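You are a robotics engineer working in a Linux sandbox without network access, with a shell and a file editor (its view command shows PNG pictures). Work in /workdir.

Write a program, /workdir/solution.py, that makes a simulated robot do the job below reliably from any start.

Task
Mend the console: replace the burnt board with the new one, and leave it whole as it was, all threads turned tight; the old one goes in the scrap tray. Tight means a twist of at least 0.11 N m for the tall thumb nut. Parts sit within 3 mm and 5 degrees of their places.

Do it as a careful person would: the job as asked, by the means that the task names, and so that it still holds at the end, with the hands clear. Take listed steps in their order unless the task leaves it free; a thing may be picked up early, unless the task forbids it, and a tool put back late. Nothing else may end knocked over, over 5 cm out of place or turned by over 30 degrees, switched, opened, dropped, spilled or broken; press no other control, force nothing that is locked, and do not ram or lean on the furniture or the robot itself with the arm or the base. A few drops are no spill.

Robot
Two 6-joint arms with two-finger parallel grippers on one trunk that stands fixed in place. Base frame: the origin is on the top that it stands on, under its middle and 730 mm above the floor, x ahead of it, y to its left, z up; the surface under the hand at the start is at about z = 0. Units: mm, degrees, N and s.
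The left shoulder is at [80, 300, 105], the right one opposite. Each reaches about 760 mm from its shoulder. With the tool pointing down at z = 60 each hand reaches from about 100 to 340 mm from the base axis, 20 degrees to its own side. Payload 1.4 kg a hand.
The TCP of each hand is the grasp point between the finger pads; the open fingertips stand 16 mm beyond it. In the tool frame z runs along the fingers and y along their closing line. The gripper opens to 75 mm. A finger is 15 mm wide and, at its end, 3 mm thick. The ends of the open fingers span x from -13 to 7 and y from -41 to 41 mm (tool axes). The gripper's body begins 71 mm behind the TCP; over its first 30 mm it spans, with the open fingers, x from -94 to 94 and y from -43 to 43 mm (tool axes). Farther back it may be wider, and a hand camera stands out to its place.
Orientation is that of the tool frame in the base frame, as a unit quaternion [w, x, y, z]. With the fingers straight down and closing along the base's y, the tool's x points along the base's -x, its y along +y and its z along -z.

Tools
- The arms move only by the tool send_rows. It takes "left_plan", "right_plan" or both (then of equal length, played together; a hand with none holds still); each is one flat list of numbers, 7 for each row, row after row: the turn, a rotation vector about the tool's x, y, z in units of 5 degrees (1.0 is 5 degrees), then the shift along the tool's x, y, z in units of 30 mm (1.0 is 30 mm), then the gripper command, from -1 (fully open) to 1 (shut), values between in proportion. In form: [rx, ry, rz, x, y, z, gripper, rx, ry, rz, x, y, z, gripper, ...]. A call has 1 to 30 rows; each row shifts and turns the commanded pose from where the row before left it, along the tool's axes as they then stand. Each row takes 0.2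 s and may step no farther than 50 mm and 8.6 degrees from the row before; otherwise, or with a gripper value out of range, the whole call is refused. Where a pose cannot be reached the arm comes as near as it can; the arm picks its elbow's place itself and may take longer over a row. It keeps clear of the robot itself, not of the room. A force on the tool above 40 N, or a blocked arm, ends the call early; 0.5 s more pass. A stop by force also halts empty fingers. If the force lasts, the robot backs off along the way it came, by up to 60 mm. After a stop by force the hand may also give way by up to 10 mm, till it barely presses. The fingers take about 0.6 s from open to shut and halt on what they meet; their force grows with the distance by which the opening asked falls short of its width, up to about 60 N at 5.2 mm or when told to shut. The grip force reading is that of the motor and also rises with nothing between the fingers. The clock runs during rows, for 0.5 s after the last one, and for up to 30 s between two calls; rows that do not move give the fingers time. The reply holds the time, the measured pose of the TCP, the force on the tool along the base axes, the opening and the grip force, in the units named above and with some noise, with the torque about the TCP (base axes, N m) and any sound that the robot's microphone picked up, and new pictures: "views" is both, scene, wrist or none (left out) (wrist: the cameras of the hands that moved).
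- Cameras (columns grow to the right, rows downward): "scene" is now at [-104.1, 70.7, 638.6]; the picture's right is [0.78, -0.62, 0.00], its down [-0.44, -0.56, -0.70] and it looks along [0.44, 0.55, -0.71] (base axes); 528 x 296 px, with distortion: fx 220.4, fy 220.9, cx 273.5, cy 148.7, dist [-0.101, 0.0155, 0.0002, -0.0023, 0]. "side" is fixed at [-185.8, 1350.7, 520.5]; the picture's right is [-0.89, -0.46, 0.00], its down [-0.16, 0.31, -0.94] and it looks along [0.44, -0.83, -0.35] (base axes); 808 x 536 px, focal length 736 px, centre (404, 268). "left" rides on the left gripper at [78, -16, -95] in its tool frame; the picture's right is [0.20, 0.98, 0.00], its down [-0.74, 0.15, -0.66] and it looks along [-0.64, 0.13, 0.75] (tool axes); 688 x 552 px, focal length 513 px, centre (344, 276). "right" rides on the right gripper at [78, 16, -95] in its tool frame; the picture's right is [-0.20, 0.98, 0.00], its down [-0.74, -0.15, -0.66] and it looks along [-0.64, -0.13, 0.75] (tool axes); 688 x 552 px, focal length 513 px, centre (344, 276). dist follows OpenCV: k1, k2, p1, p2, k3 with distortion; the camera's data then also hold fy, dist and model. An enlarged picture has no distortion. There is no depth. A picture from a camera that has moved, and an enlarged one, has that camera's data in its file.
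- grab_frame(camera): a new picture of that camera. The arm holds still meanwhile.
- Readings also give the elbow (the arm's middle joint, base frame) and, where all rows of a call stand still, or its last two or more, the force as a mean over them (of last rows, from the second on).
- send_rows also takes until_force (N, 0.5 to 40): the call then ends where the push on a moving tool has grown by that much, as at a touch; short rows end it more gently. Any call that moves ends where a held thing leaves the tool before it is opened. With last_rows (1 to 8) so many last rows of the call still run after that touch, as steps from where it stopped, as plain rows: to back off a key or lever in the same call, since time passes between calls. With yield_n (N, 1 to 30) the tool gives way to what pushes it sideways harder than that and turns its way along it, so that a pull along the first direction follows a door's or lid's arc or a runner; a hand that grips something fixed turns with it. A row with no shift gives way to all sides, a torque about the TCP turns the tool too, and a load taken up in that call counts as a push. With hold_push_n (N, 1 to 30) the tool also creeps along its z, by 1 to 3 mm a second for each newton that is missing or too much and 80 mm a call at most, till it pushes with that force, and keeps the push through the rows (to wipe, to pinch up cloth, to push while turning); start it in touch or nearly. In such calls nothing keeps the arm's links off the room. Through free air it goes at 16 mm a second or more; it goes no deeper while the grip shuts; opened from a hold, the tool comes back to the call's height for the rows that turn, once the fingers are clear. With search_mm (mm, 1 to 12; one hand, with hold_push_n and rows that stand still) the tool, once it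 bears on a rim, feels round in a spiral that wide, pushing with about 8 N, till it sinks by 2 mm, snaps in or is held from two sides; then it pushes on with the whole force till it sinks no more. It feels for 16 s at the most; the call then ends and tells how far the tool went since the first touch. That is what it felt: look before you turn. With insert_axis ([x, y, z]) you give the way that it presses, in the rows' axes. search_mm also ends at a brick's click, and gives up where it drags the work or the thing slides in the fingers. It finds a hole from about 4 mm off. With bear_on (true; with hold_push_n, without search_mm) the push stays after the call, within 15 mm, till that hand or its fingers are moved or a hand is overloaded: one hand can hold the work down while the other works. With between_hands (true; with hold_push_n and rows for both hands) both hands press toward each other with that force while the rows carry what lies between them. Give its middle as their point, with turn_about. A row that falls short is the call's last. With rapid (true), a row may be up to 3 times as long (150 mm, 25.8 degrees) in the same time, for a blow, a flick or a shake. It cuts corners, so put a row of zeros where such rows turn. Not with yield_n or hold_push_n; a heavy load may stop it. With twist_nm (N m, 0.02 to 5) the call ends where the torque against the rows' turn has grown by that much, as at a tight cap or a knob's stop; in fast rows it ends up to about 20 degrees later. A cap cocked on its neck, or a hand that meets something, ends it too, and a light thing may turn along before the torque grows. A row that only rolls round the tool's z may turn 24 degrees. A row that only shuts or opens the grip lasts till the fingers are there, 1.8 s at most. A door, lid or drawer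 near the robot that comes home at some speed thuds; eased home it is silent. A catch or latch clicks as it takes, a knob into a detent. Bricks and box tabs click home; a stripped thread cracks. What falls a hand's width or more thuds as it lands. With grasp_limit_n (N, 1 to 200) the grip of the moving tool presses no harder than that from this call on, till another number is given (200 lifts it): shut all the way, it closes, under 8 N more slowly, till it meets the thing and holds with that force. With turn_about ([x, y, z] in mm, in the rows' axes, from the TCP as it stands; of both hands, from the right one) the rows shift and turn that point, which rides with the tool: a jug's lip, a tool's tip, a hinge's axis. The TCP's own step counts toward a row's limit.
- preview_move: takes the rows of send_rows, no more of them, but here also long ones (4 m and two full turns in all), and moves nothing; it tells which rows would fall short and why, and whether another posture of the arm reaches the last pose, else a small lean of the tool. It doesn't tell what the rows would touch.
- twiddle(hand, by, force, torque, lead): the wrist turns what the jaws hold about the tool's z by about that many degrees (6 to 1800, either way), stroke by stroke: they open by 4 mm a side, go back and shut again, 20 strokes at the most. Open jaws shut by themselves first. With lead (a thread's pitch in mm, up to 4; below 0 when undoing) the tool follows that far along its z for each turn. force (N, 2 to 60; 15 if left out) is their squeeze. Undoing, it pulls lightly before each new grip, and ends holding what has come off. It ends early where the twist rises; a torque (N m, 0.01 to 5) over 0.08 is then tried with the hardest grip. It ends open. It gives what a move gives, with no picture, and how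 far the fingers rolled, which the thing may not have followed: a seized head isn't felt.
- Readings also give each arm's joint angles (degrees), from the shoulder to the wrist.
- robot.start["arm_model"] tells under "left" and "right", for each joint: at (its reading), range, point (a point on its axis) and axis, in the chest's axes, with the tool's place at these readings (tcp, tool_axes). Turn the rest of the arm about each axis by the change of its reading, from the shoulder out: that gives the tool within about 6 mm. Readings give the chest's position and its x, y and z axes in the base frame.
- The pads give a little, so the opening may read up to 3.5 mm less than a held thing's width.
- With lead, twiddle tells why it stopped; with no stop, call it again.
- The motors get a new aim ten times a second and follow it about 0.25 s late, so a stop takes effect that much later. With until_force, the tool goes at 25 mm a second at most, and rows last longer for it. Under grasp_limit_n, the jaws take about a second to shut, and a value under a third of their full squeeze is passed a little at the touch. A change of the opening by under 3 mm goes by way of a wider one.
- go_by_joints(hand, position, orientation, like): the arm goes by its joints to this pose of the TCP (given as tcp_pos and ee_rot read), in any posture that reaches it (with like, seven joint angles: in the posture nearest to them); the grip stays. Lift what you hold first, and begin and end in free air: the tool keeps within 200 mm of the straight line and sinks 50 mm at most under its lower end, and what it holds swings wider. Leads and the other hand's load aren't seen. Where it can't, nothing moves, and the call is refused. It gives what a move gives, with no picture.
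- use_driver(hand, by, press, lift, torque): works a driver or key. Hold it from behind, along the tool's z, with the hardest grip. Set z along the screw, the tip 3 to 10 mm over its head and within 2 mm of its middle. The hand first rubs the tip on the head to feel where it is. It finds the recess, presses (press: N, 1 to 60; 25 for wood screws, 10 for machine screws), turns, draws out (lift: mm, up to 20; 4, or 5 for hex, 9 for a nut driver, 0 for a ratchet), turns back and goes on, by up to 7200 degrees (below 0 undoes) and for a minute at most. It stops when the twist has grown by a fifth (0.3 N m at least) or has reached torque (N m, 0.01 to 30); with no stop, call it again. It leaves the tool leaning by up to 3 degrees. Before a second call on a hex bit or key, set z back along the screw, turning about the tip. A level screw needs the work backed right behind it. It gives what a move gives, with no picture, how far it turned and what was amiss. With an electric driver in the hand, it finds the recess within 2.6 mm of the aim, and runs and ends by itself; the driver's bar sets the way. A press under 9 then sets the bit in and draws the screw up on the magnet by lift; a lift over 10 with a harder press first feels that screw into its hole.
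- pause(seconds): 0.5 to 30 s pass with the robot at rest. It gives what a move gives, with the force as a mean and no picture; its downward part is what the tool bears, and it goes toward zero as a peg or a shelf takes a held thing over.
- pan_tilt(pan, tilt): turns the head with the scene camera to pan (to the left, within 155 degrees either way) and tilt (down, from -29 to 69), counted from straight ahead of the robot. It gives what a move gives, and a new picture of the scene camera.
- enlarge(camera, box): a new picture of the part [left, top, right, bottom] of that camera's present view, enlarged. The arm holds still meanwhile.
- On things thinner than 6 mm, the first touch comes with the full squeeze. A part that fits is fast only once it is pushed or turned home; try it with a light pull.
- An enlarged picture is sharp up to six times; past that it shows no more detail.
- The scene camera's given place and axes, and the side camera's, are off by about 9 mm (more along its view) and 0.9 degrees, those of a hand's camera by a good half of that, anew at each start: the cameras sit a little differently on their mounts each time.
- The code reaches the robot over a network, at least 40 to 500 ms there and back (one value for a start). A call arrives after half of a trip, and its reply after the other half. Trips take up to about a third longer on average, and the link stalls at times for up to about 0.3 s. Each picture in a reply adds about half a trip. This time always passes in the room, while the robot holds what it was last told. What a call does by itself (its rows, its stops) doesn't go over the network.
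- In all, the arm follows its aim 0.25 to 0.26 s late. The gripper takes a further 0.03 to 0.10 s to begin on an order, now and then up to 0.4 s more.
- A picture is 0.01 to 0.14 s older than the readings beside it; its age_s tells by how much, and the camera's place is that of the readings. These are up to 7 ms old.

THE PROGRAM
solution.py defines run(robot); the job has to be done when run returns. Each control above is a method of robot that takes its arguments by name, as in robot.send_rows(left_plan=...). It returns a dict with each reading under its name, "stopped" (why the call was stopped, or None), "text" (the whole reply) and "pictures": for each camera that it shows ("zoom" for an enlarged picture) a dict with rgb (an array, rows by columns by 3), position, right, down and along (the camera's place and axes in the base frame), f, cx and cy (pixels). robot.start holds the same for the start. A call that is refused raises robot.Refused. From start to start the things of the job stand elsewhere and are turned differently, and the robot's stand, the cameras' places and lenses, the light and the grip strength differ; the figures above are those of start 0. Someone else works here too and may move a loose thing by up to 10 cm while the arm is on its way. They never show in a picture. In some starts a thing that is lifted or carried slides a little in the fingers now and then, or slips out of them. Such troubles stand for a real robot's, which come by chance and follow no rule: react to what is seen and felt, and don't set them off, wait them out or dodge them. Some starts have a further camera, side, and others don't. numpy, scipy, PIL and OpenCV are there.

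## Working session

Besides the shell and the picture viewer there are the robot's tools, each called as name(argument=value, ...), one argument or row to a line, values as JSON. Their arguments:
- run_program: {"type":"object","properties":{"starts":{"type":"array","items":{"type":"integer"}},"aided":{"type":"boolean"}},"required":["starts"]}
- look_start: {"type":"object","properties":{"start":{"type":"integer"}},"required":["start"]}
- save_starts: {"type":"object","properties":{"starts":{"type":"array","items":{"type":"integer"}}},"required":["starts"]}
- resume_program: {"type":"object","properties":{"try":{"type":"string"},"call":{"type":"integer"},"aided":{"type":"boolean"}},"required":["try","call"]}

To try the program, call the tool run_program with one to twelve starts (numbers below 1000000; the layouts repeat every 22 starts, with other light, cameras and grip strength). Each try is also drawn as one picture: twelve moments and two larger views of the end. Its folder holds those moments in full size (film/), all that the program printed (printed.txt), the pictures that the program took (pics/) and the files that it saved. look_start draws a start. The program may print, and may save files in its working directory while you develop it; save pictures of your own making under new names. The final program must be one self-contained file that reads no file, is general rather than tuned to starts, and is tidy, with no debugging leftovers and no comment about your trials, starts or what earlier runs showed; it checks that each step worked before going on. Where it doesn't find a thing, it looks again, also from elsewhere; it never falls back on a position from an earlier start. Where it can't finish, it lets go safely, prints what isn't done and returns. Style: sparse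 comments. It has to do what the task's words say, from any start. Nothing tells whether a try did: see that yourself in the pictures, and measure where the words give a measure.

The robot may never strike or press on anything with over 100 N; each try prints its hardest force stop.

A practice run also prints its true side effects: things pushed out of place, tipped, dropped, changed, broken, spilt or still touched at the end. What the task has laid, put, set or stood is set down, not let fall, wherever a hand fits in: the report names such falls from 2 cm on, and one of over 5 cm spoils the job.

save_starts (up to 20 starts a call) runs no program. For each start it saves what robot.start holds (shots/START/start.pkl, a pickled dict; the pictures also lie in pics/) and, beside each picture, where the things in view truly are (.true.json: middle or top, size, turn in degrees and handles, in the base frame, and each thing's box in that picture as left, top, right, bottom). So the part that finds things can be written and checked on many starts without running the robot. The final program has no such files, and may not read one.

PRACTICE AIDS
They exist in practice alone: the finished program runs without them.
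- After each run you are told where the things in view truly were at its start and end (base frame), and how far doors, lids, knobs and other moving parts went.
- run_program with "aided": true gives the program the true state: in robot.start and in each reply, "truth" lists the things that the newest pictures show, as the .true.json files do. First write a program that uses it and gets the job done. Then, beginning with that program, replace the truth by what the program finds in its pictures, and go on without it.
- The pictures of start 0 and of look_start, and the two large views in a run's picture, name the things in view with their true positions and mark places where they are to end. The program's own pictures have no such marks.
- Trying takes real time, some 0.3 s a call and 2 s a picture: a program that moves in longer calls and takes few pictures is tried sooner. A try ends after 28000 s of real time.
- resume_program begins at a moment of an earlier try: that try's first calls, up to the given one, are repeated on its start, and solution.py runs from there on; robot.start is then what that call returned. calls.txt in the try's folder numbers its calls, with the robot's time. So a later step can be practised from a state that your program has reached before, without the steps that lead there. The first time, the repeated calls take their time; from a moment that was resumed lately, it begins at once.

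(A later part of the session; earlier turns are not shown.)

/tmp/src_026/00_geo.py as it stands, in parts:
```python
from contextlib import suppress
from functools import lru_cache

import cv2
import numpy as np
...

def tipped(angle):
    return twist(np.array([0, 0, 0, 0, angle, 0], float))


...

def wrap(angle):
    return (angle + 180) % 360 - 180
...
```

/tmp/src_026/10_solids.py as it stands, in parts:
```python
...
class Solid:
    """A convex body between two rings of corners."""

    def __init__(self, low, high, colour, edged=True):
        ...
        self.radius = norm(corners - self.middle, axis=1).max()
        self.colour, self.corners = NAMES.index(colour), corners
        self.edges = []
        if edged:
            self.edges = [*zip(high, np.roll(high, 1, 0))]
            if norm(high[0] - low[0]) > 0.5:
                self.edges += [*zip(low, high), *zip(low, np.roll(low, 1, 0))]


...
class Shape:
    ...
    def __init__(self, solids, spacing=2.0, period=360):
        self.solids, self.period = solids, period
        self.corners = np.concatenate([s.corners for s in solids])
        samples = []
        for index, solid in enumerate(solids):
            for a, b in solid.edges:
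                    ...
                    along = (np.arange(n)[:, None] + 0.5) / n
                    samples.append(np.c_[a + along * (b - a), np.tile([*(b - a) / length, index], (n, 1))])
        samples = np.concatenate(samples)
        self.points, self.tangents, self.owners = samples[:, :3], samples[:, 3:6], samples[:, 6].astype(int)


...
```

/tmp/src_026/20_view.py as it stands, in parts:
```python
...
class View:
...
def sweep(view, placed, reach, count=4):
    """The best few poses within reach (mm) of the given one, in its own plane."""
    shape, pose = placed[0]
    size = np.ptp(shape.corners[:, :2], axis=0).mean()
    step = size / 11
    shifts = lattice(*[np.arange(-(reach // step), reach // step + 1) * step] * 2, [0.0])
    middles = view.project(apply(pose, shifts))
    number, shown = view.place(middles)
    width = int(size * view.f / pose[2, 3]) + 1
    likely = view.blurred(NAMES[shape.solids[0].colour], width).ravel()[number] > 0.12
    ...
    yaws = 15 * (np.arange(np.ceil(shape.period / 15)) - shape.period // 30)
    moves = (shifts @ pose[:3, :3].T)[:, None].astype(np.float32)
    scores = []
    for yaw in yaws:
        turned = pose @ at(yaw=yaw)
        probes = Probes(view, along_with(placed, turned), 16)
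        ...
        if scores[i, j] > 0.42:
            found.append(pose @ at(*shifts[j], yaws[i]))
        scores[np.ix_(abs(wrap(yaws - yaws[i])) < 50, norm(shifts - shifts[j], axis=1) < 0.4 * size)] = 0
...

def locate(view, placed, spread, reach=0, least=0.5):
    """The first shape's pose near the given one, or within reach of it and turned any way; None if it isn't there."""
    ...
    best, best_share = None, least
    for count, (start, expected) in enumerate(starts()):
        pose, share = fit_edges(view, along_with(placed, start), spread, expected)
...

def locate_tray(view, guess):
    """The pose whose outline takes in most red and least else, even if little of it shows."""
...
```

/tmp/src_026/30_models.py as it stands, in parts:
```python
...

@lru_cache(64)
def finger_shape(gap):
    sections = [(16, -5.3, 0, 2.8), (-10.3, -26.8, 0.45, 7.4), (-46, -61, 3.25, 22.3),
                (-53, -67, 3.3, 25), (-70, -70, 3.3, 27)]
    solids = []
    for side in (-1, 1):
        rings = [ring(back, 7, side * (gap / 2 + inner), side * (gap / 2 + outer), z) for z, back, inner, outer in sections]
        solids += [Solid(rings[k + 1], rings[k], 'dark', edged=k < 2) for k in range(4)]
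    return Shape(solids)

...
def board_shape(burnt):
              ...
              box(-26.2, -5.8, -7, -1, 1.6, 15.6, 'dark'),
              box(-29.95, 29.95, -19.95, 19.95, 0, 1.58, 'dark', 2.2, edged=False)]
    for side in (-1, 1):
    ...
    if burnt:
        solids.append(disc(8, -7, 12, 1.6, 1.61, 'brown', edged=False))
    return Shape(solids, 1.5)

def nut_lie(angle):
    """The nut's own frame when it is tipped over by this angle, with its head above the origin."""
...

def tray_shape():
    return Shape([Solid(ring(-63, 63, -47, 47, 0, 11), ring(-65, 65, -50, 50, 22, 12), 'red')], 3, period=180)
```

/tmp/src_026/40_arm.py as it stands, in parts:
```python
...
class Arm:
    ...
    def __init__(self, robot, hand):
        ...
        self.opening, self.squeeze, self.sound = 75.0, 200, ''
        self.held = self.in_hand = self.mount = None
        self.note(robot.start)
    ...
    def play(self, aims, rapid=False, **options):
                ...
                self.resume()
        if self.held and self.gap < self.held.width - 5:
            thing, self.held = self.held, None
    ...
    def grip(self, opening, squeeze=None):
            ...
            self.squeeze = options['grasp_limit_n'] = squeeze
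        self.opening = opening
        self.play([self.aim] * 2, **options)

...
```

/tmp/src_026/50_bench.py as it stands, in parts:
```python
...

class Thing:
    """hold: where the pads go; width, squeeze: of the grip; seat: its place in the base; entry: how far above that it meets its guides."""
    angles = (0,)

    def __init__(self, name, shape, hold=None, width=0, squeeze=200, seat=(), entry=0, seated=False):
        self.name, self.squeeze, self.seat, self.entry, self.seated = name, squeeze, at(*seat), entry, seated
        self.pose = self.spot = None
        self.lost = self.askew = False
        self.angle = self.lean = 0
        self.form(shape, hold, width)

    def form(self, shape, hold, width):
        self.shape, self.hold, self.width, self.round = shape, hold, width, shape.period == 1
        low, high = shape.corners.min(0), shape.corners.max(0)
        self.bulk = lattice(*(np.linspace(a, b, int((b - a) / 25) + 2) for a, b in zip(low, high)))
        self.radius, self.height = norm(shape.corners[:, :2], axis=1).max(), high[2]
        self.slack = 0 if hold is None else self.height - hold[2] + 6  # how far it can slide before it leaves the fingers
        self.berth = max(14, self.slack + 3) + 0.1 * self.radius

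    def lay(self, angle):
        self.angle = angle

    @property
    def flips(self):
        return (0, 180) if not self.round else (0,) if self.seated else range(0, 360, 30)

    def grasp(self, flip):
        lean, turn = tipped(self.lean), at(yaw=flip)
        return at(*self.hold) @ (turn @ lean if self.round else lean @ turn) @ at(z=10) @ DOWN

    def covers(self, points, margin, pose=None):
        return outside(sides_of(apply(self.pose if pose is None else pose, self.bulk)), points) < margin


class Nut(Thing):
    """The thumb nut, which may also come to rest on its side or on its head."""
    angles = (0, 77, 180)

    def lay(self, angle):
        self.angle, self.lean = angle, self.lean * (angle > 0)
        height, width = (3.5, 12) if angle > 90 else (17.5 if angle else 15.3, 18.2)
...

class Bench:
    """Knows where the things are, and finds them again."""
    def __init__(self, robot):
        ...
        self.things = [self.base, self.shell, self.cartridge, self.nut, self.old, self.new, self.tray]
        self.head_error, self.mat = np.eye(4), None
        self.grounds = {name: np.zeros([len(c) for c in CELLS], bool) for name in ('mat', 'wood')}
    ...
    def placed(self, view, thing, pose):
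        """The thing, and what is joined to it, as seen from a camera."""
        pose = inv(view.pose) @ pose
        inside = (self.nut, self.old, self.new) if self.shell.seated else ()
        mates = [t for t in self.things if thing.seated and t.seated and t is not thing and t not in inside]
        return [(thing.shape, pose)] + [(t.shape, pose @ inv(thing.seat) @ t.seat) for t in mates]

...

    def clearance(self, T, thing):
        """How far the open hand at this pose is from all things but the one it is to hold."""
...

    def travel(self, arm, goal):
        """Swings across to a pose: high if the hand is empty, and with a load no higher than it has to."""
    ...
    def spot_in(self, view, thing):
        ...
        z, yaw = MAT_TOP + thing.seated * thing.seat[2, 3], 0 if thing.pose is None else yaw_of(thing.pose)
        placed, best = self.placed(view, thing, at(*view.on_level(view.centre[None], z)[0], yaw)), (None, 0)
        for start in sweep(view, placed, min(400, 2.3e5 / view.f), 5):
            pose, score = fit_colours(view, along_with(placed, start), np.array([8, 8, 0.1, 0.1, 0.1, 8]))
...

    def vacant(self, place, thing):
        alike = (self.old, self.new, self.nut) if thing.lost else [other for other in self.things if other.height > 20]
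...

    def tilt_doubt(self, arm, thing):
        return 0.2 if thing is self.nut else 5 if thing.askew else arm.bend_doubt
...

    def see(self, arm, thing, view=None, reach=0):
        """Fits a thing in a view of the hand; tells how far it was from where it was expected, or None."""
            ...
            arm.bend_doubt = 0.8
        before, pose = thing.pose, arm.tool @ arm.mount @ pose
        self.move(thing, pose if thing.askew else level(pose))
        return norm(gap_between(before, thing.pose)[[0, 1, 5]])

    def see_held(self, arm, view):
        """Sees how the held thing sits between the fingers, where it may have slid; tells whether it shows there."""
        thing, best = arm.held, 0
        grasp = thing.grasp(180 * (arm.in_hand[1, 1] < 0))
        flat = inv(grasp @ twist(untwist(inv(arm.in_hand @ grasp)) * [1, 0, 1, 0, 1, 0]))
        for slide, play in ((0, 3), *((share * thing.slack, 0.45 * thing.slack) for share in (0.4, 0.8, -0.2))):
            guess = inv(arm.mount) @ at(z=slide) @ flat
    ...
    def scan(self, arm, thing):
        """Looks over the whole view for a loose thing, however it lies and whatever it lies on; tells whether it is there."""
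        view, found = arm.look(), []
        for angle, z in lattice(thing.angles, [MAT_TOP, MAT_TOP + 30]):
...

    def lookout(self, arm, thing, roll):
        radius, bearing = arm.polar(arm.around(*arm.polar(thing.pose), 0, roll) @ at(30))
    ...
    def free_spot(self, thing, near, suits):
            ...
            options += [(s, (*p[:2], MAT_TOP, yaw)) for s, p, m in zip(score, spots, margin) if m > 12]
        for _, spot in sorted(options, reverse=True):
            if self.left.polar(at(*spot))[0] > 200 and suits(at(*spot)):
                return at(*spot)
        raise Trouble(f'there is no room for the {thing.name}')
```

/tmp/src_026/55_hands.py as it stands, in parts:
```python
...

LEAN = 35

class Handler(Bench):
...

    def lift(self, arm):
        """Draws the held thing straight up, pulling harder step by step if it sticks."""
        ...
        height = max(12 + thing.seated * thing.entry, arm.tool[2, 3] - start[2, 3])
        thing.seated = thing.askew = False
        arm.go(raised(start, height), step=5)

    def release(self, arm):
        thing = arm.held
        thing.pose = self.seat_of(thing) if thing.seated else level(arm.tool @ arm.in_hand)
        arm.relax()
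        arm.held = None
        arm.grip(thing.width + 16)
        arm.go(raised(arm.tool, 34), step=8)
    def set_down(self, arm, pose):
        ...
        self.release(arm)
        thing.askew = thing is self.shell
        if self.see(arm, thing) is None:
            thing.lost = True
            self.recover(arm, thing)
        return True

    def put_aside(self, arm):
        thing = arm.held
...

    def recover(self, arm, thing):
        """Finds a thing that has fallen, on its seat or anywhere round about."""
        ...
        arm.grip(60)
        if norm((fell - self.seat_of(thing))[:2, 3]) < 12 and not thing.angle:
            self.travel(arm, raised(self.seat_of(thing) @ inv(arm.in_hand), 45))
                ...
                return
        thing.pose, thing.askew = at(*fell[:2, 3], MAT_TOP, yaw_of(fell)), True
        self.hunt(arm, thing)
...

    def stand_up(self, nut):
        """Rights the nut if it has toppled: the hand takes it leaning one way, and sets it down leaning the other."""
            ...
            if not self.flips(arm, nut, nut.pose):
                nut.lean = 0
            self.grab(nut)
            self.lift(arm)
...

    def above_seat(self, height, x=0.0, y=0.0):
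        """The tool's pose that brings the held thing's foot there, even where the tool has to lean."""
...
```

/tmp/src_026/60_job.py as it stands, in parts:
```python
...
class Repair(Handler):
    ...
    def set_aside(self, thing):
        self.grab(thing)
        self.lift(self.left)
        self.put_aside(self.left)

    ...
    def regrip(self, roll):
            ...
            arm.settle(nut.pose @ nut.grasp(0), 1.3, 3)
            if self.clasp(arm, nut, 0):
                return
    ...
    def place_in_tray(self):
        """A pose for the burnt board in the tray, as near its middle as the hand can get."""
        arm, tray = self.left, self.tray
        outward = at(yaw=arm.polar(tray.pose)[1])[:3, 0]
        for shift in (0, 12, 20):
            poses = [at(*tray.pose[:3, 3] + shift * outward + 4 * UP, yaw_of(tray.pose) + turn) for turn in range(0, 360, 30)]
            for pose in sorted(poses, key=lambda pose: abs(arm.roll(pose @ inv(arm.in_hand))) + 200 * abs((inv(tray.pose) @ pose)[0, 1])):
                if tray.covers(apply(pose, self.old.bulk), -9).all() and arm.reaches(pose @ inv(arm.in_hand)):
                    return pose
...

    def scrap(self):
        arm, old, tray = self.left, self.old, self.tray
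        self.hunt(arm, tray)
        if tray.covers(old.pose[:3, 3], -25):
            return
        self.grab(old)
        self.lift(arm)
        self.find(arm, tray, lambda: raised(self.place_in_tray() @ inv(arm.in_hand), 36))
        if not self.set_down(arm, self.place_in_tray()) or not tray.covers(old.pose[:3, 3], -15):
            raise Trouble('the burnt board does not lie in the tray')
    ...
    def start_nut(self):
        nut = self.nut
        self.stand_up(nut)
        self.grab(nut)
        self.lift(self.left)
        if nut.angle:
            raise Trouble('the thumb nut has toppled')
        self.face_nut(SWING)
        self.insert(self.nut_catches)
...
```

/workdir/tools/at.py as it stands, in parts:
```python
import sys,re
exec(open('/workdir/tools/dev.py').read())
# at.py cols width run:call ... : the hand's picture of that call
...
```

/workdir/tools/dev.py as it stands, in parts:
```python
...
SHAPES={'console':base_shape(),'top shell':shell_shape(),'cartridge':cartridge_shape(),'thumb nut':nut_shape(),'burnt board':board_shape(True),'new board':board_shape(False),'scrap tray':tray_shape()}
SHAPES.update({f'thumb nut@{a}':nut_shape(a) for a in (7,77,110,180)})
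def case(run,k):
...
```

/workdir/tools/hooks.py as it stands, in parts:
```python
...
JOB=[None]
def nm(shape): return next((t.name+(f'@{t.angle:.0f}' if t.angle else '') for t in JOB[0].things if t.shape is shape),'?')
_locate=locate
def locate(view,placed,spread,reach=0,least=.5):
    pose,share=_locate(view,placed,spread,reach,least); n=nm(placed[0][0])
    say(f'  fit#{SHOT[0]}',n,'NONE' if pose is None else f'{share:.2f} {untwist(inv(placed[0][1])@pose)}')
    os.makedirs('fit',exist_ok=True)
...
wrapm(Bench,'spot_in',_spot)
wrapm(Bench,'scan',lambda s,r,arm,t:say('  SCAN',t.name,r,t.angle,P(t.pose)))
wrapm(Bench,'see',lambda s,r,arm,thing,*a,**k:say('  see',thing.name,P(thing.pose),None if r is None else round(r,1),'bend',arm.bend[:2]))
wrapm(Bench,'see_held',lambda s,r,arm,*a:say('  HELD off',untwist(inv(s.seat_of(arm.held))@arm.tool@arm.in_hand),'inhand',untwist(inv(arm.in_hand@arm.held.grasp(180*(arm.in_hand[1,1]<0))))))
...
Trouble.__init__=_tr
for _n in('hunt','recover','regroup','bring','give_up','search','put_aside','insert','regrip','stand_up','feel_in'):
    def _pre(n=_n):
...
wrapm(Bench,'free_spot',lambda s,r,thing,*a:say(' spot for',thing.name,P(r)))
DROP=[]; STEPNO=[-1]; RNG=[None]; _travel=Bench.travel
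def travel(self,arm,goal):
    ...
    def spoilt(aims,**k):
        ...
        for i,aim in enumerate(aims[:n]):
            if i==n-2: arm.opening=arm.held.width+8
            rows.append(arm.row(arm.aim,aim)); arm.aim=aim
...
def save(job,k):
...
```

View /workdir/view/a.png

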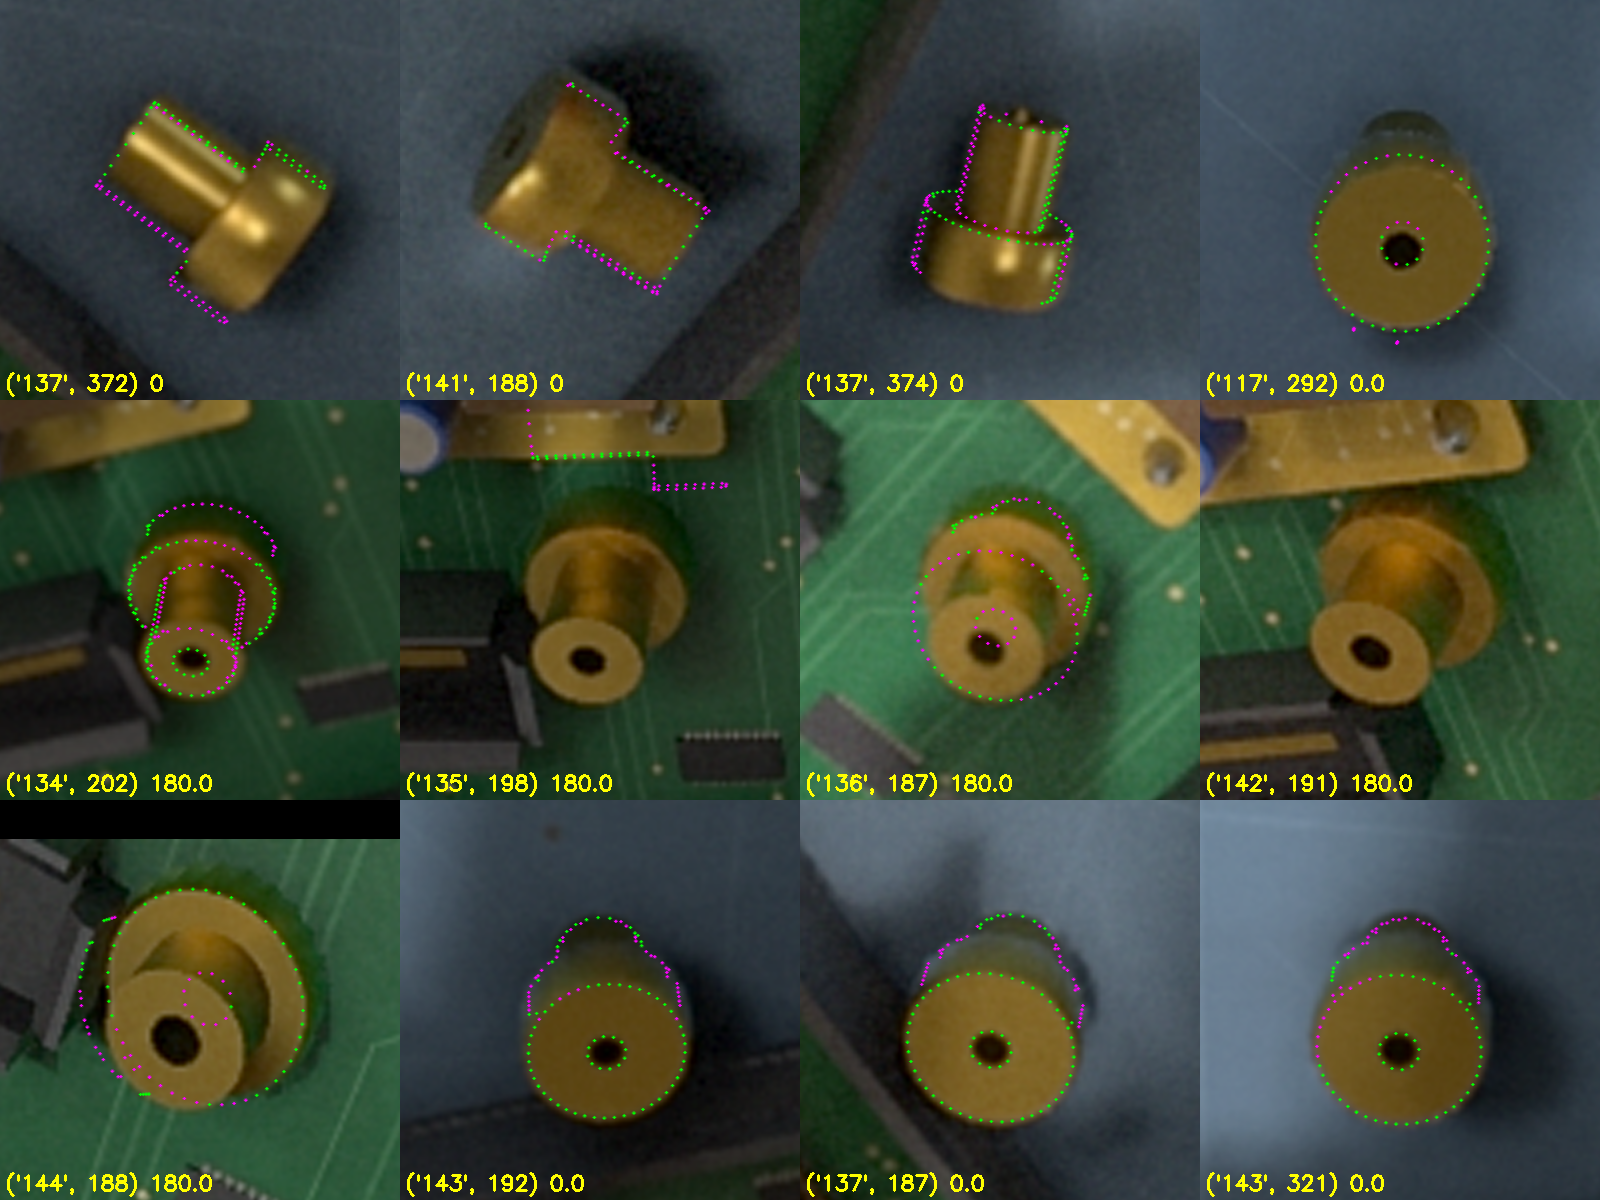

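```bash
cd /workdir; cp -r src /tmp/src_026b; cp tools/hooks.py /tmp/hooks_026.py; cat > /tmp/e1.py <<'E'
from sub import sub
sub('src/00_geo.py',
("from functools import lru_cache\n","from functools import lru_cache\nfrom itertools import islice\n"),
("""def tipped(angle):
    return twist(np.array([0, 0, 0, 0, angle, 0], float))
""","""def tipped(angle, toward=0.0):
    return at(yaw=toward) @ twist(np.array([0, 0, 0, 0, angle, 0], float)) @ at(yaw=-toward)
"""),
("""def wrap(angle):""","""def leaning_of(T):
    \"\"\"The bearing toward which a pose's z leans.\"\"\"
    return np.degrees(np.arctan2(T[1, 2], T[0, 2]))


def wrap(angle):"""))
sub('src/10_solids.py',
("""        self.corners = np.concatenate([s.corners for s in solids])
""","""        self.corners = np.concatenate([s.corners for s in solids])
        self.middle = (self.corners.min(0) + self.corners.max(0)) / 2
"""))
sub('src/20_view.py',
('''"""The best few poses within reach (mm) of the given one, in its own plane."""
    shape, pose = placed[0]
''','''"""The best few poses within reach (mm) of the given one, at its height and tilt."""
    shape, pose = placed[0]
    flat = inv(view.pose) @ at(*apply(view.pose @ pose, shape.middle))
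'''),
("middles = view.project(apply(pose, shifts))","middles = view.project(apply(flat, shifts))"),
("width = int(size * view.f / pose[2, 3]) + 1","width = int(size * view.f / flat[2, 3]) + 1"),
("moves = (shifts @ pose[:3, :3].T)","moves = (shifts @ flat[:3, :3].T)"),
("turned = pose @ at(yaw=yaw)","turned = flat @ at(yaw=yaw) @ inv(flat) @ pose"),
("found.append(pose @ at(*shifts[j], yaws[i]))","found.append(flat @ at(*shifts[j], yaws[i]) @ inv(flat) @ pose)"),
("def locate(view, placed, spread, reach=0, least=0.5):","def locate(view, placed, spread, reach=0, least=0.5, tries=None):"),
("enumerate(starts()):","enumerate(islice(starts(), tries)):"),
("""def locate_tray(view, guess):""",'''def locate_colours(view, placed, spread, reach):
    """Poses that suit the first shape's colours, near the given one or within reach of it, with their scores; the best first."""
    starts = [placed[0][1], *(sweep(view, placed, reach, 5) if reach else [])]
    return sorted((fit_colours(view, along_with(placed, start), spread) for start in starts), key=lambda found: -found[1])


def locate_tray(view, guess):'''))
s=open('src/30_models.py').read(); a=s.index('def nut_lie'); b=s.index('def tray_shape')
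s=s[:a]+'''@lru_cache
def nut_shape(lie='upright'):
    head, stem = (9.5, 5.3) if lie == 'on its side' else (9.15, 6)  # on its side, the shiny flanks mirror the ground
    solids = [disc(0, 0, head + 0.01, 21.98, 22, 'amber'), disc(0, 0, head, 13, 21.98, 'amber', lie != 'upright'),
              disc(0, 0, stem, 0, 13, 'amber'), disc(0, 0, 2.27, 22, 22.02, 'dark'), disc(0, 0, 2.27, 0, -0.02, 'dark')]
    return Shape(solids, 1, period=360 if lie == 'on its side' else 1)


'''+s[b:]
open('src/30_models.py','w').write(s)
sub('src/30_models.py',
("""0, 1.58, 'dark', 2.2, edged=False)]""","""0, 1.58, 'dark', 2.2, edged=False),
              box(-29.85, 29.85, -19.85, 19.85, 0, -0.02, 'amber', 2.2)]"""),
("disc(8, -7, 12, 1.6, 1.61,","disc(8, -7, 12, -0.03, 1.61,"))
E
PYTHONPATH=tools python3 /tmp/e1.py; cat tools/sub.py; cat tools/resume.py | head -20
```

```text
def sub(p,*pairs):
    p='/workdir/'+p; s=open(p).read()
    for a,b in pairs:
        assert s.count(a)==1,(p,a,s.count(a)); s=s.replace(a,b)
    open(p,'w').write(s)
def _st(run,k): return f'/workdir/runs/{run}/state{k}.pkl'
_SYNC='L.note(now); L.aim=L.q+L.leads.mean(0); job.outline_mat(); job.nut.seat=at(-18,-28,19.8)\n'
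def _lost(x,y): return _SYNC+f'L.opening=0; L.held=None; L.in_hand=inv(job.nut.grasp(0)); job.nut.seated=False; job.nut.lost=True; job.nut.pose=at({x},{y},60)\n'
CASES={493.6:(6,6,_st('023_start117',6),_lost(298,309)),
       320.7:(3,4,_st('023_start112',3),_lost(336,318)),
       1539.7:(7,9,_st('023_start113',7),_SYNC),
       1072.0:(7,9,_st('023_start115',7),_SYNC)}
```

```bash
cd /workdir; cat > /tmp/e2.py <<'E'
from sub import sub
def between(p,a,b,new):
    p='/workdir/'+p; s=open(p).read(); assert s.count(a)==1,a; i=s.index(a); j=s.index(b,i); open(p,'w').write(s[:i]+new+s[j:])
B='src/50_bench.py'
between(B,'class Thing:','class Bench:','''class Thing:
    """waist: where the pads go; width, squeeze: of the grip; seat: its place in the base; entry: how far above that it meets its guides."""
    # The ways in which it may come to lie: tilt, toward where, and how far above the mat
    lies = [(0, 0, 0), (0, 0, 30)] + [(tilt, way, 8) for tilt, step in ((25, 60), (50, 45), (85, 45), (150, 60), (180, 360))
                                      for way in range(0, 360, step)]

    def __init__(self, name, shape, waist=None, width=0, squeeze=200, seat=(), entry=0, seated=False):
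        self.name, self.shape, self.waist, self.width, self.squeeze = name, shape, waist, width, squeeze
        self.seat, self.entry, self.seated, self.round = at(*seat), entry, seated, shape.period == 1
        self.pose = self.spot = None
        self.lost = self.askew = False
        low, high = shape.corners.min(0), shape.corners.max(0)
        self.bulk = lattice(*(np.linspace(a, b, int((b - a) / 25) + 2) for a, b in zip(low, high)))
        self.radius, self.height = norm(shape.corners[:, :2], axis=1).max(), high[2]
        self.slack = 0 if waist is None else self.height - waist[2] + 6  # how far it can slide before it leaves the fingers
        self.berth = max(14, self.slack + 3) + 0.1 * self.radius

    @property
    def flips(self):
        return (0, 180) if not self.round else (0,) if self.seated else range(0, 360, 30)

    @property
    def middle(self):
        return apply(self.pose, self.shape.middle)

    def looks(self, pose):
        return self.shape

    def resting(self, turn):
        """The thing so turned, lying on the origin."""
        return at(*-apply(turn, self.shape.middle)[:2], -apply(turn, self.shape.corners)[:, 2].min()) @ turn

    def grasp(self, flip):
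        return at(*self.waist, flip) @ at(z=10) @ DOWN

    def covers(self, points, margin, pose=None):
        return outside(sides_of(apply(self.pose if pose is None else pose, self.bulk)), points) < margin


class Nut(Thing):
    """The shiny thumb nut, which looks different in each way that it can lie."""
    lies = [(0, 0, 0), (0, 0, 30), (180, 0, 0), (180, 0, 30), (80, 0, 0), (80, 0, 12)]

    def looks(self, pose):
        return nut_shape('upright' if tilt_of(pose) < 30 else 'on its side' if tilt_of(pose) < 150 else 'on its head')


''')
sub(B,
("""        pose = inv(view.pose) @ pose
        inside""","""        shape, pose = thing.looks(pose), inv(view.pose) @ pose
        inside"""),
("return [(thing.shape, pose)] + [(t.shape","return [(shape, pose)] + [(t.shape"))
between(B,'    def clearance(','    def travel(','''    def clearance(self, T, thing, width):
        """How far the fingers, opened for this width, are from the mat and from all things but the one they are to hold."""
        fingers = finger_shape(round(width) + 20)
        points = apply(T, np.r_[fingers.points[::4], fingers.corners])
        return min(points[:, 2].min() - MAT_TOP,
                   *((apply(inv(other.pose), points) @ solid.planes[:, :3].T + solid.planes[:, 3]).max(1).min()
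                     for other in self.others(thing) if other.covers(T[:3, 3], 80) for solid in other.shape.solids), 20)

    def fits(self, arm, thing, T, lift=25, spare=0):
        """Whether the hand can get to a pose; where it leans, it needs free mat beside it."""
        tilt, body = tilt_of(T @ DOWN), apply(T, GRIPPER_BODY)
        if tilt > 45 or tilt > 20 and (outside(self.mat, body).max() > 30 - spare or self.headroom(body, thing, 12 + spare) < 9):
            return False
        return arm.reaches(T, lift)

''')
between(B,'        for start in sweep(view, placed, min(400','    def vacant','''        for pose, score in locate_colours(view, placed, np.array([8, 8, 0.1, 0.1, 0.1, 8]), min(400, 2.3e5 / view.f)):
            if self.vacant((view.pose @ pose)[:3, 3], thing):
                return level(view.pose @ pose), score
        return None, 0

''')
sub(B,("""        placed, best = self.placed(view, thing, at(*view.on_level(view.centre[None], z)[0], yaw)), (None, 0)
""","""        placed = self.placed(view, thing, at(*view.on_level(view.centre[None], z)[0], yaw))
"""))
between(B,'    def tilt_doubt(','    def see(','''    def fit(self, arm, thing, view, guess, reach, tries=None):
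        """A thing's pose in a camera, with the share of its edges that were met; one board doesn't pass for the other."""
        placed, twin = self.placed(view, thing, guess), {self.old: self.new, self.new: self.old}.get(thing)
        if placed[0][0] is nut_shape('on its side'):
            return self.fit_toppled(view, placed, reach)
        tilt = 0.2 if thing is self.nut else 9 if thing.lost else 5 if thing.askew else arm.bend_doubt
        pose, share = locate(view, placed, np.array([8, 8, 4 + 4 * thing.askew, tilt, tilt, max(tilt, 5)]), reach, tries=tries)
        if pose is None or (tilt_of(view.pose @ pose) > 3 + 3 * tilt and not thing.askew):
            return None, 0
        if twin and resemblance(view, [(twin.shape, pose)]) > resemblance(view, [(thing.shape, pose)]):
            return None, 0
        return pose, share

    def fit_toppled(self, view, placed, reach):
        """On its side the nut has no sharp edges, so it is fitted by colour alone."""
        alike = [other for other in self.others(self.nut) if other in (self.old, self.new, self.cartridge)]
        for pose, score in locate_colours(view, placed, np.array([4, 5, 5, 8, 1.5, 0.1]), reach):
            middle = apply(view.pose @ pose, placed[0][0].middle)
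            if score > 0.77 and not any(other.covers(middle, 0) for other in alike):
                return pose, score - 0.2
        return None, 0

''')
sub(B,("""        before, pose = thing.pose, arm.tool @ arm.mount @ pose
        self.move(thing, pose if thing.askew else level(pose))
        return norm(gap_between(before, thing.pose)[[0, 1, 5]])
""","""        before, middle, pose = thing.pose, thing.middle, arm.tool @ arm.mount @ pose
        self.move(thing, pose if thing.askew else level(pose))
        return norm([*(thing.middle - middle)[:2], gap_between(before, thing.pose)[5] * min(thing.radius / 35, 1)])
"""),
("""        thing, best = arm.held, 0
""","""        thing, best = arm.held, 0
        if thing.askew:
            return False
"""))
between(B,'        view, found = arm.look(), []','    def lookout','''        view, best, support = arm.look(), None, 0
        askew, thing.askew = thing.askew, True
        for tilt, way, height in thing.lies:
            guess = at(*thing.middle[:2], MAT_TOP + height, yaw_of(thing.pose)) @ thing.resting(tipped(tilt, way))
            pose, share = self.fit(arm, thing, view, guess, 150, 7)
            if share > 0.57:
                met = (share - 0.4) * len(visible_edges(view, self.placed(view, thing, view.pose @ pose))[0])
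                if met > support and not (best is not None and thing is self.nut and tilt % 180):
                    best, support = view.pose @ pose, met
                if share > 0.72 and tilt_of(view.pose @ pose) < 90:
                    break
        thing.askew = askew or (best is not None and tilt_of(best) > 8)
        if best is None:
            return False
        thing.pose = best
        for other in (self.base, self.shell, self.tray):
            if thing.radius < 50 and other.pose is not None and other.covers(thing.middle, 45):
                self.see(arm, self.landmark(other), view)
        return self.see(arm, thing, view) is not None

''')
sub('src/40_arm.py',("self.held = self.in_hand = self.mount = None","self.held = self.in_hand = self.least_gap = self.mount = None"),
("self.gap < self.held.width - 5:","self.gap < self.least_gap:"))
sub('src/00_geo.py',("from contextlib","from collections import namedtuple\nfrom contextlib"))
H='src/55_hands.py'
between(H,'LEAN = 35','    def lift(','''Hold = namedtuple('Hold', 'grasp width proper')


def pinched(points, margin):
    """Those of the points, given in the tool's frame, that lie between the fingers with this margin."""
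    x, _, z = points.T
    return points[(z < 16 - margin) & (x < 7 - margin) & (x > margin - 5.3 - 0.82 * (16 - z))]


class Handler(Bench):
    """Picks things up, sets them down and fits them into the console."""

    def flips(self, arm, thing, *poses):
        """The ways round in which the hand can hold a thing properly at all these poses, the easiest first."""
        options = []
        for flip in thing.flips:
            grasps = [pose @ thing.grasp(flip) for pose in poses]
            room = 5 if thing.seated else min(self.clearance(grasps[0], thing, thing.width), 5)
            if (room > -1.5 or not thing.askew) and all(self.fits(arm, thing, grasp) for grasp in grasps):
                options.append((max(abs(arm.roll(grasp)) for grasp in grasps) - 50 * room, flip))
        return [flip for _, flip in sorted(options)]

    def pinch(self, arm, thing):
        """A hold on a thing that lies anyhow; where it can, the hand leans toward the thing's top, which helps to right it."""
        shape, options = thing.shape, []
        for anchor in apply(thing.pose, self.random.uniform(shape.corners.min(0), shape.corners.max(0), (8000, 3))):
            lean = self.random.choice([-37, -30, -22, 0, 0, 22, 30, 37])
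            grasp = inv(thing.pose) @ at(*anchor, self.random.uniform(0, 360)) @ tipped(lean) @ at(z=10) @ DOWN
            points = apply(inv(grasp), shape.points)
            sure, maybe = pinched(points, 3), pinched(points, -2.5)
            width = np.ptp(sure[:, 1]) if len(sure) else 0
            if 9 < width < 63 and np.ptp(maybe[:, 1]) < width + 2.5:
                low, high = (sure[side * sure[:, 1] > (side * sure[:, 1]).max() - 0.5] for side in (-1, 1))
                skew = norm(low[:, None, ::2] - high[:, ::2], axis=2).min() / width
                grasp = grasp @ at(y=(low[0, 1] + high[0, 1]) / 2)
                cost = 80 * skew + 6 * (np.ptp(maybe[:, 1]) - width) + 0.6 * norm(apply(grasp, [0, 0, 10]) - shape.middle)
                cost += 0.25 * abs(lean) + (thing is not self.old) * max(tilt_of(grasp @ DOWN) - 42, 0)
                options.append((cost, Hold(grasp, width, False)))
        options = sorted(options, key=lambda option: option[0])[:400]
        options.sort(key=lambda option: option[0] + 8 * max(2.5 - self.clearance(thing.pose @ option[1].grasp, thing, option[1].width), 0))
        return next((hold for _, hold in options if self.fits(arm, thing, thing.pose @ hold.grasp)), None)

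    def choose(self, arm, thing, *later, anyhow=False):
        flips = self.flips(arm, thing, thing.pose, *later)
        if flips:
            return Hold(thing.grasp(flips[0]), thing.width, True)
        return self.pinch(arm, thing) if anyhow and thing.askew else None

    def clasp(self, arm, thing, hold):
        """Shuts the fingers, which centres the thing between them; tells whether they hold it."""
        off = twist(untwist(inv(thing.pose @ hold.grasp) @ arm.tool) * [1, 0, 1, 0, 1, 0])
        arm.grip(0, thing.squeeze)
        if abs(arm.gap - hold.width) < (3 if hold.proper else 5):
            arm.held, arm.least_gap, thing.askew = thing, hold.width - 5 if hold.proper else 5, not hold.proper
            arm.in_hand = inv((thing.grasp(0) if thing.round and hold.proper else hold.grasp) @ off)
        else:
            arm.grip(hold.width + 20)
            arm.go(raised(arm.tool, 30), step=8)
        return arm.held is thing

    def take(self, arm, thing, hold):
        """One try at closing the fingers on a thing; it ends early if the thing isn't where it was expected."""
        def grasp(height=0):
            return raised(thing.pose @ hold.grasp, height)

        arm.opening = 75 if thing.height > 30 or hold.width > 30 else 50
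        if not self.sighted(arm, thing, grasp(42)):
            return False
        arm.opening = min(hold.width + 20, 75)
        arm.go(grasp(16), step=8)
        arm.settle(grasp(16), 1.5)
        moved = self.see(arm, self.landmark(thing))
        if moved is None or moved > 6:
            arm.go(raised(arm.tool, 26))
            return False
        arm.go(grasp(), step=4)
        arm.settle(grasp(), 1.2, 3)
        return self.clasp(arm, thing, hold)

    def grab(self, thing, *later, anyhow=False):
        """Takes a thing in the left hand so that it can go to the later poses; if need be it is first righted or brought nearer."""
        for _ in range(12):
            hold = self.choose(self.left, thing, *later, anyhow=anyhow)
            if not hold:
                self.bring(thing)
            elif self.take(self.left, thing, hold):
                return
        raise Trouble(f'the fingers do not get hold of the {thing.name}')

    def bring(self, thing):
        for arm in (self.left, self.right):
            hold = None if thing.seated else self.choose(arm, thing, anyhow=True)
            if hold:
                break
        else:
            raise Trouble(f'the {thing.name} is out of reach')
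        if arm is self.right:
            self.rest(self.left)
        if arm.mount is None:
            arm.calibrate()
        if self.take(arm, thing, hold):
            self.lift(arm)
            self.put_aside(arm)
        if arm is self.right and self.choose(self.left, thing, anyhow=True):
            self.rest(arm)

''')
sub(H,("        thing.seated = thing.askew = False\n","        thing.seated = False\n"),
("""        thing.pose = self.seat_of(thing) if thing.seated else level(arm.tool @ arm.in_hand)
""","""        pose = arm.tool @ arm.in_hand
        thing.pose = self.seat_of(thing) if thing.seated else pose if thing.askew else level(pose)
"""),
("arm.grip(thing.width + 16)","arm.grip(arm.gap + 17)"),
("""        thing.askew = thing is self.shell
        if self.see(arm, thing) is None:
            thing.lost = True
            self.recover(arm, thing)
        return True
""","""        toppling, thing.askew = thing.askew, thing is self.shell
        if toppling or self.see(arm, thing) is None:
            thing.lost = True
            self.recover(arm, thing)
        return True
"""),
("and not thing.angle:","and tilt_of(fell) < 20:"),
("at(*fell[:2, 3], MAT_TOP, yaw_of(fell)), True","at(*thing.middle[:2], MAT_TOP, yaw_of(fell)), True"))
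between(H,'    def put_aside(','    def recover(','''    def righted(self, arm, lean):
        """The held thing lying on the origin, as upright as it gets with the hand leaning by this much."""
        hand = inv(arm.in_hand) @ DOWN
        return arm.held.resting(tipped(-max(tilt_of(hand) - lean, 0), leaning_of(hand)))

    def suits(self, arm, pose):
        """Whether the held thing can be laid there, and taken up again by the left hand."""
        thing, spare = arm.held, 15
        if not self.fits(arm, thing, pose @ inv(arm.in_hand), 45, spare):
            return False
        if tilt_of(pose) > 12:
            again = at(*apply(pose, thing.shape.middle), leaning_of(pose)) @ tipped(33)
            return any(self.fits(self.left, thing, again @ at(z=10, yaw=flip) @ DOWN, spare=spare) for flip in (0, 180))
        seats = [] if thing is self.nut else [self.seat_of(thing)]
        farther = at(yaw=self.left.polar(pose)[1])[:3, 0] * (35 if arm is self.right else 0)
        return all(self.flips(self.left, thing, at(*farther) @ level(pose) @ at(yaw=turn), *seats) for turn in (-12, 12))

    def clear_place(self, arm):
        for lean in (42, 32, 18):
            lie = self.righted(arm, lean)
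            spot = self.free_spot(arm.held, arm.tool @ arm.in_hand @ inv(lie), lambda spot: self.suits(arm, spot @ lie))
            if spot is not None:
                return spot @ lie
        raise Trouble(f'there is no room for the {arm.held.name}')

    def put_aside(self, arm):
        thing = arm.held
        for _ in range(3):
            pose = self.clear_place(arm)
            if self.set_down(arm, pose):
                thing.spot = None
                return
            blocked = Thing('obstacle', thing.shape)
            blocked.pose = pose
            self.things.append(blocked)
        raise Trouble(f'there is no clear place for the {thing.name}')

''')
between(H,'    def stand_up(','    def above_seat(','')
sub(B,("""        for _, spot in sorted(options, reverse=True):
            if self.left.polar(at(*spot))[0] > 200 and suits(at(*spot)):
                return at(*spot)
        raise Trouble(f'there is no room for the {thing.name}')
""","""        spots = (at(*spot) for _, spot in sorted(options, reverse=True))
        return next((spot for spot in spots if self.left.polar(spot)[0] > 200 and suits(spot)), None)
"""),
("self.head_error, self.mat = np.eye(4), None","self.head_error, self.mat, self.random = np.eye(4), None, np.random.default_rng(0)"))
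sub('src/40_arm.py',("self.opening = opening\n","self.opening = min(opening, 75)\n"))
J='src/60_job.py'
sub(J,("""        self.grab(thing)
        self.lift(self.left)
        self.put_aside""","""        self.grab(thing, anyhow=True)
        self.lift(self.left)
        self.put_aside"""),
("self.clasp(arm, nut, 0)","self.clasp(arm, nut, Hold(nut.grasp(0), nut.width, True))"),
("            nut.lean = 0\n",""),
("""        arm, tray = self.left, self.tray
        outward""","""        arm, tray, lie = self.left, self.tray, self.righted(self.left, 15)
        outward"""),
("""            for pose in sorted(poses, key=lambda pose: abs(arm.roll(pose @ inv(arm.in_hand))) + 200 * abs((inv(tray.pose) @ pose)[0, 1])):
                if tray""","""            poses.sort(key=lambda pose: abs(arm.roll(pose @ lie @ inv(arm.in_hand))) + 200 * abs((inv(tray.pose) @ pose)[0, 1]))
            for pose in poses @ lie:
                if tray"""),
("""    def scrap(self):
        arm, old, tray = self.left, self.old, self.tray
        self.hunt(arm, tray)
        if tray.covers(old.pose[:3, 3], -25):
            return
        self.grab(old)
""","""    def scrapped(self):
        return self.tray.covers(self.old.middle, -15) and self.old.middle[2] < MAT_TOP + 21

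    def scrap(self):
        arm, old, tray = self.left, self.old, self.tray
        self.hunt(arm, tray)
        if self.scrapped():
            return
        self.grab(old, anyhow=True)
"""),
("or not tray.covers(old.pose[:3, 3], -15):","or not self.scrapped():"),
("""        self.stand_up(nut)
""",""),
("""        if nut.angle:
            raise Trouble('the thumb nut has toppled')
""",""))
E
PYTHONPATH=tools python3 /tmp/e2.py && tools/build.sh final && python3 tools/lint.py
```

```text
undefined set()
attrs {'thing.lies'}
unused ['run']
lines 1709 longest 141
```

```bash
cd /workdir; cat > /tmp/e3.py <<'E'
from sub import sub
sub('src/10_solids.py',
("""        self.colour, self.corners = NAMES.index(colour), corners
        self.edges = []
        if edged:
            self.edges = [*zip(high, np.roll(high, 1, 0))]
            if norm(high[0] - low[0]) > 0.5:
                self.edges += [*zip(low, high), *zip(low, np.roll(low, 1, 0))]
""","""        self.colour, self.corners, self.edged = NAMES.index(colour), corners, edged
        self.edges = [*zip(high, np.roll(high, 1, 0))]
        if norm(high[0] - low[0]) > 0.5:
            self.edges += [*zip(low, high), *zip(low, np.roll(low, 1, 0))]
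"""),
('"""A convex body between two rings of corners."""','"""A convex body between two rings of corners; edged: whether its edges show in a picture."""'),
("[*(b - a) / length, index], (n, 1))])","[*(b - a) / length, index, solid.edged], (n, 1))])"),
("""        samples = np.concatenate(samples)
""","""        samples = np.concatenate(samples)
        self.wire, samples = samples[:, :3], samples[samples[:, 7] > 0]
"""))
sub('src/55_hands.py',("apply(inv(grasp), shape.points)","apply(inv(grasp), shape.wire)"),
("        if arm is self.right and self.choose(self.left, thing, anyhow=True):","        if arm is self.right:"))
sub('tools/hooks.py',
("def nm(shape): return next((t.name+(f'@{t.angle:.0f}' if t.angle else '') for t in JOB[0].things if t.shape is shape),'?')",
 "def nm(shape): return next((t.name for t in JOB[0].things if t.shape is shape),next((f'thumb nut@{a}' for a,l in ((0,'upright'),(77,'on its side'),(180,'on its head')) if nut_shape(l) is shape),'?'))"),
("""def locate(view,placed,spread,reach=0,least=.5):
    pose,share=_locate(view,placed,spread,reach,least); n=nm(placed[0][0])
""","""def locate(view,placed,spread,reach=0,least=.5,tries=None):
    pose,share=_locate(view,placed,spread,reach,least,tries)
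    if tries and pose is None and getattr(view,'kept',0): return pose,share
    return keep(view,placed,spread,reach,pose,share)
_toppled=Bench.fit_toppled
Bench.fit_toppled=lambda s,view,placed,reach:keep(view,placed,None,reach,*_toppled(s,view,placed,reach))
def keep(view,placed,spread,reach,pose,share):
    n=nm(placed[0][0]); view.kept=1
"""),
("say('  SCAN',t.name,r,t.angle,P(t.pose))","say('  SCAN',t.name,r,f'tilt {tilt_of(t.pose):.0f} dir {leaning_of(t.pose):.0f}',t.middle)"),
("P(thing.pose),None if r is None","P(thing.pose),f'tilt {tilt_of(thing.pose):.0f}'*thing.askew,None if r is None"),
("'regrip','stand_up','feel_in'","'regrip','feel_in'"),
("'lost','askew','angle','lean')","'lost','askew')"),
("t.__dict__.update(th[t.name]); t.lay(t.angle)","t.__dict__.update(th[t.name])"),
("arm.opening=arm.held.width+8","arm.opening=min(arm.gap+8,75)"),
("DROP=[]; STEPNO","""wrapm(Handler,'pinch',lambda s,r,arm,t:say('  PINCH',t.name,r and (TP(t.pose@r.grasp),f'w {r.width:.1f} theta {tilt_of(r.grasp@DOWN):.0f} room {s.clearance(t.pose@r.grasp,t,r.width):.1f}',apply(r.grasp,[0,0,10]))))
wrapm(Handler,'clear_place',lambda s,r,arm:say('  PLACE',arm.held.name,P(r),f'tilt {tilt_of(r):.0f} lean {tilt_of(r@inv(arm.in_hand)@DOWN):.0f}'))
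wrapm(Handler,'clasp',lambda s,r,arm,t,h:h.proper and r or say('  CLASP',t.name,r,h.proper,round(h.width,1)))
DROP=[]; STEPNO"""))
sub('tools/dev.py',("SHAPES.update({f'thumb nut@{a}':nut_shape(a) for a in (7,77,110,180)})","SHAPES.update({f'thumb nut@{a}':nut_shape(l) for a,l in ((0,'upright'),(7,'upright'),(77,'on its side'),(110,'on its side'),(180,'on its head'))})"))
E
PYTHONPATH=tools python3 /tmp/e3.py; cat > tools/offline.py <<'E'
exec(open('/workdir/tools/dev.py').read())
import re,time
from scans import scans
class FakeRobot:
    class Refused(Exception): pass
    def preview_move(s,**k): return {'text':''}
def job_at(run,call):
    """The job as it stood at the start of the step in which this call fell"""
    step=[int(m.group(2)) for l in open(f'/workdir/runs/{run}/log.txt') for m in [re.search(r' c(\d+) STEP (\d+)',l)] if m and int(m.group(1))<call][-1]
    arms,th,rest,_,st=pickle.load(open(f'/workdir/runs/{run}/state{step}.pkl','rb')); r=FakeRobot(); r.start=st; job=Repair(r); rest.pop('random',0); job.__dict__.update(rest)
    for t in job.things: t.__dict__.update({k:v for k,v in th[t.name].items() if k not in('angle','lean')})
    for a in (job.left,job.right): a.__dict__.update(arms[a.hand]); a.held=None
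    return job
def stand(job,view):
    L=job.left; L.bend=np.zeros(3); L.reading=view.pose@inv(L.mount); L.look=lambda:view
def rescan(run,c,k,name):
    job=job_at(run,c); v,d=case(run,k); stand(job,v); t=next(t for t in job.things if t.name==name)
    t.pose=level(v.pose@d['placed'][0][1]); t.pose[2,3]=6; t.seated=False; t.lost=t.askew=True
    return job,t,v,job.scan(job.left,t)
E
cat > /tmp/t5.py <<'E'
exec(open('/workdir/tools/offline.py').read())
name=sys.argv[1]; runs=sorted(os.path.basename(r) for r in glob.glob('/workdir/runs/02[56]_start*')); S=scans(runs,name); R=[]
for run,c,k,ok,txt in [s for r in runs for s in [s for s in S if s[0]==r][:int(sys.argv[2])]]:
    t0=time.time(); job,t,v,r=rescan(run,c,k,name); R.append((run,c,k,name,r,t.pose,[(o.name,o.pose) for o in job.things]))
    print(run[-3:],c,txt.split()[0] if ok else '-',*([t.middle.round(),f'tilt {tilt_of(t.pose):3.0f} dir {leaning_of(t.pose):4.0f}'] if r else ['NONE']),f'{time.time()-t0:.0f}s',flush=True)
pickle.dump(R,open(f'/tmp/t5_{name[:3]}.pkl','wb'))
E
export OMP_NUM_THREADS=1; python3 /tmp/t5.py "thumb nut" 8 > /tmp/n.txt 2>&1 & python3 /tmp/t5.py "burnt board" 6 > /tmp/b.txt 2>&1; wait; paste /tmp/n.txt /tmp/b.txt | column -t -s$'\t'
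```

```text
bash: column: command not found
```

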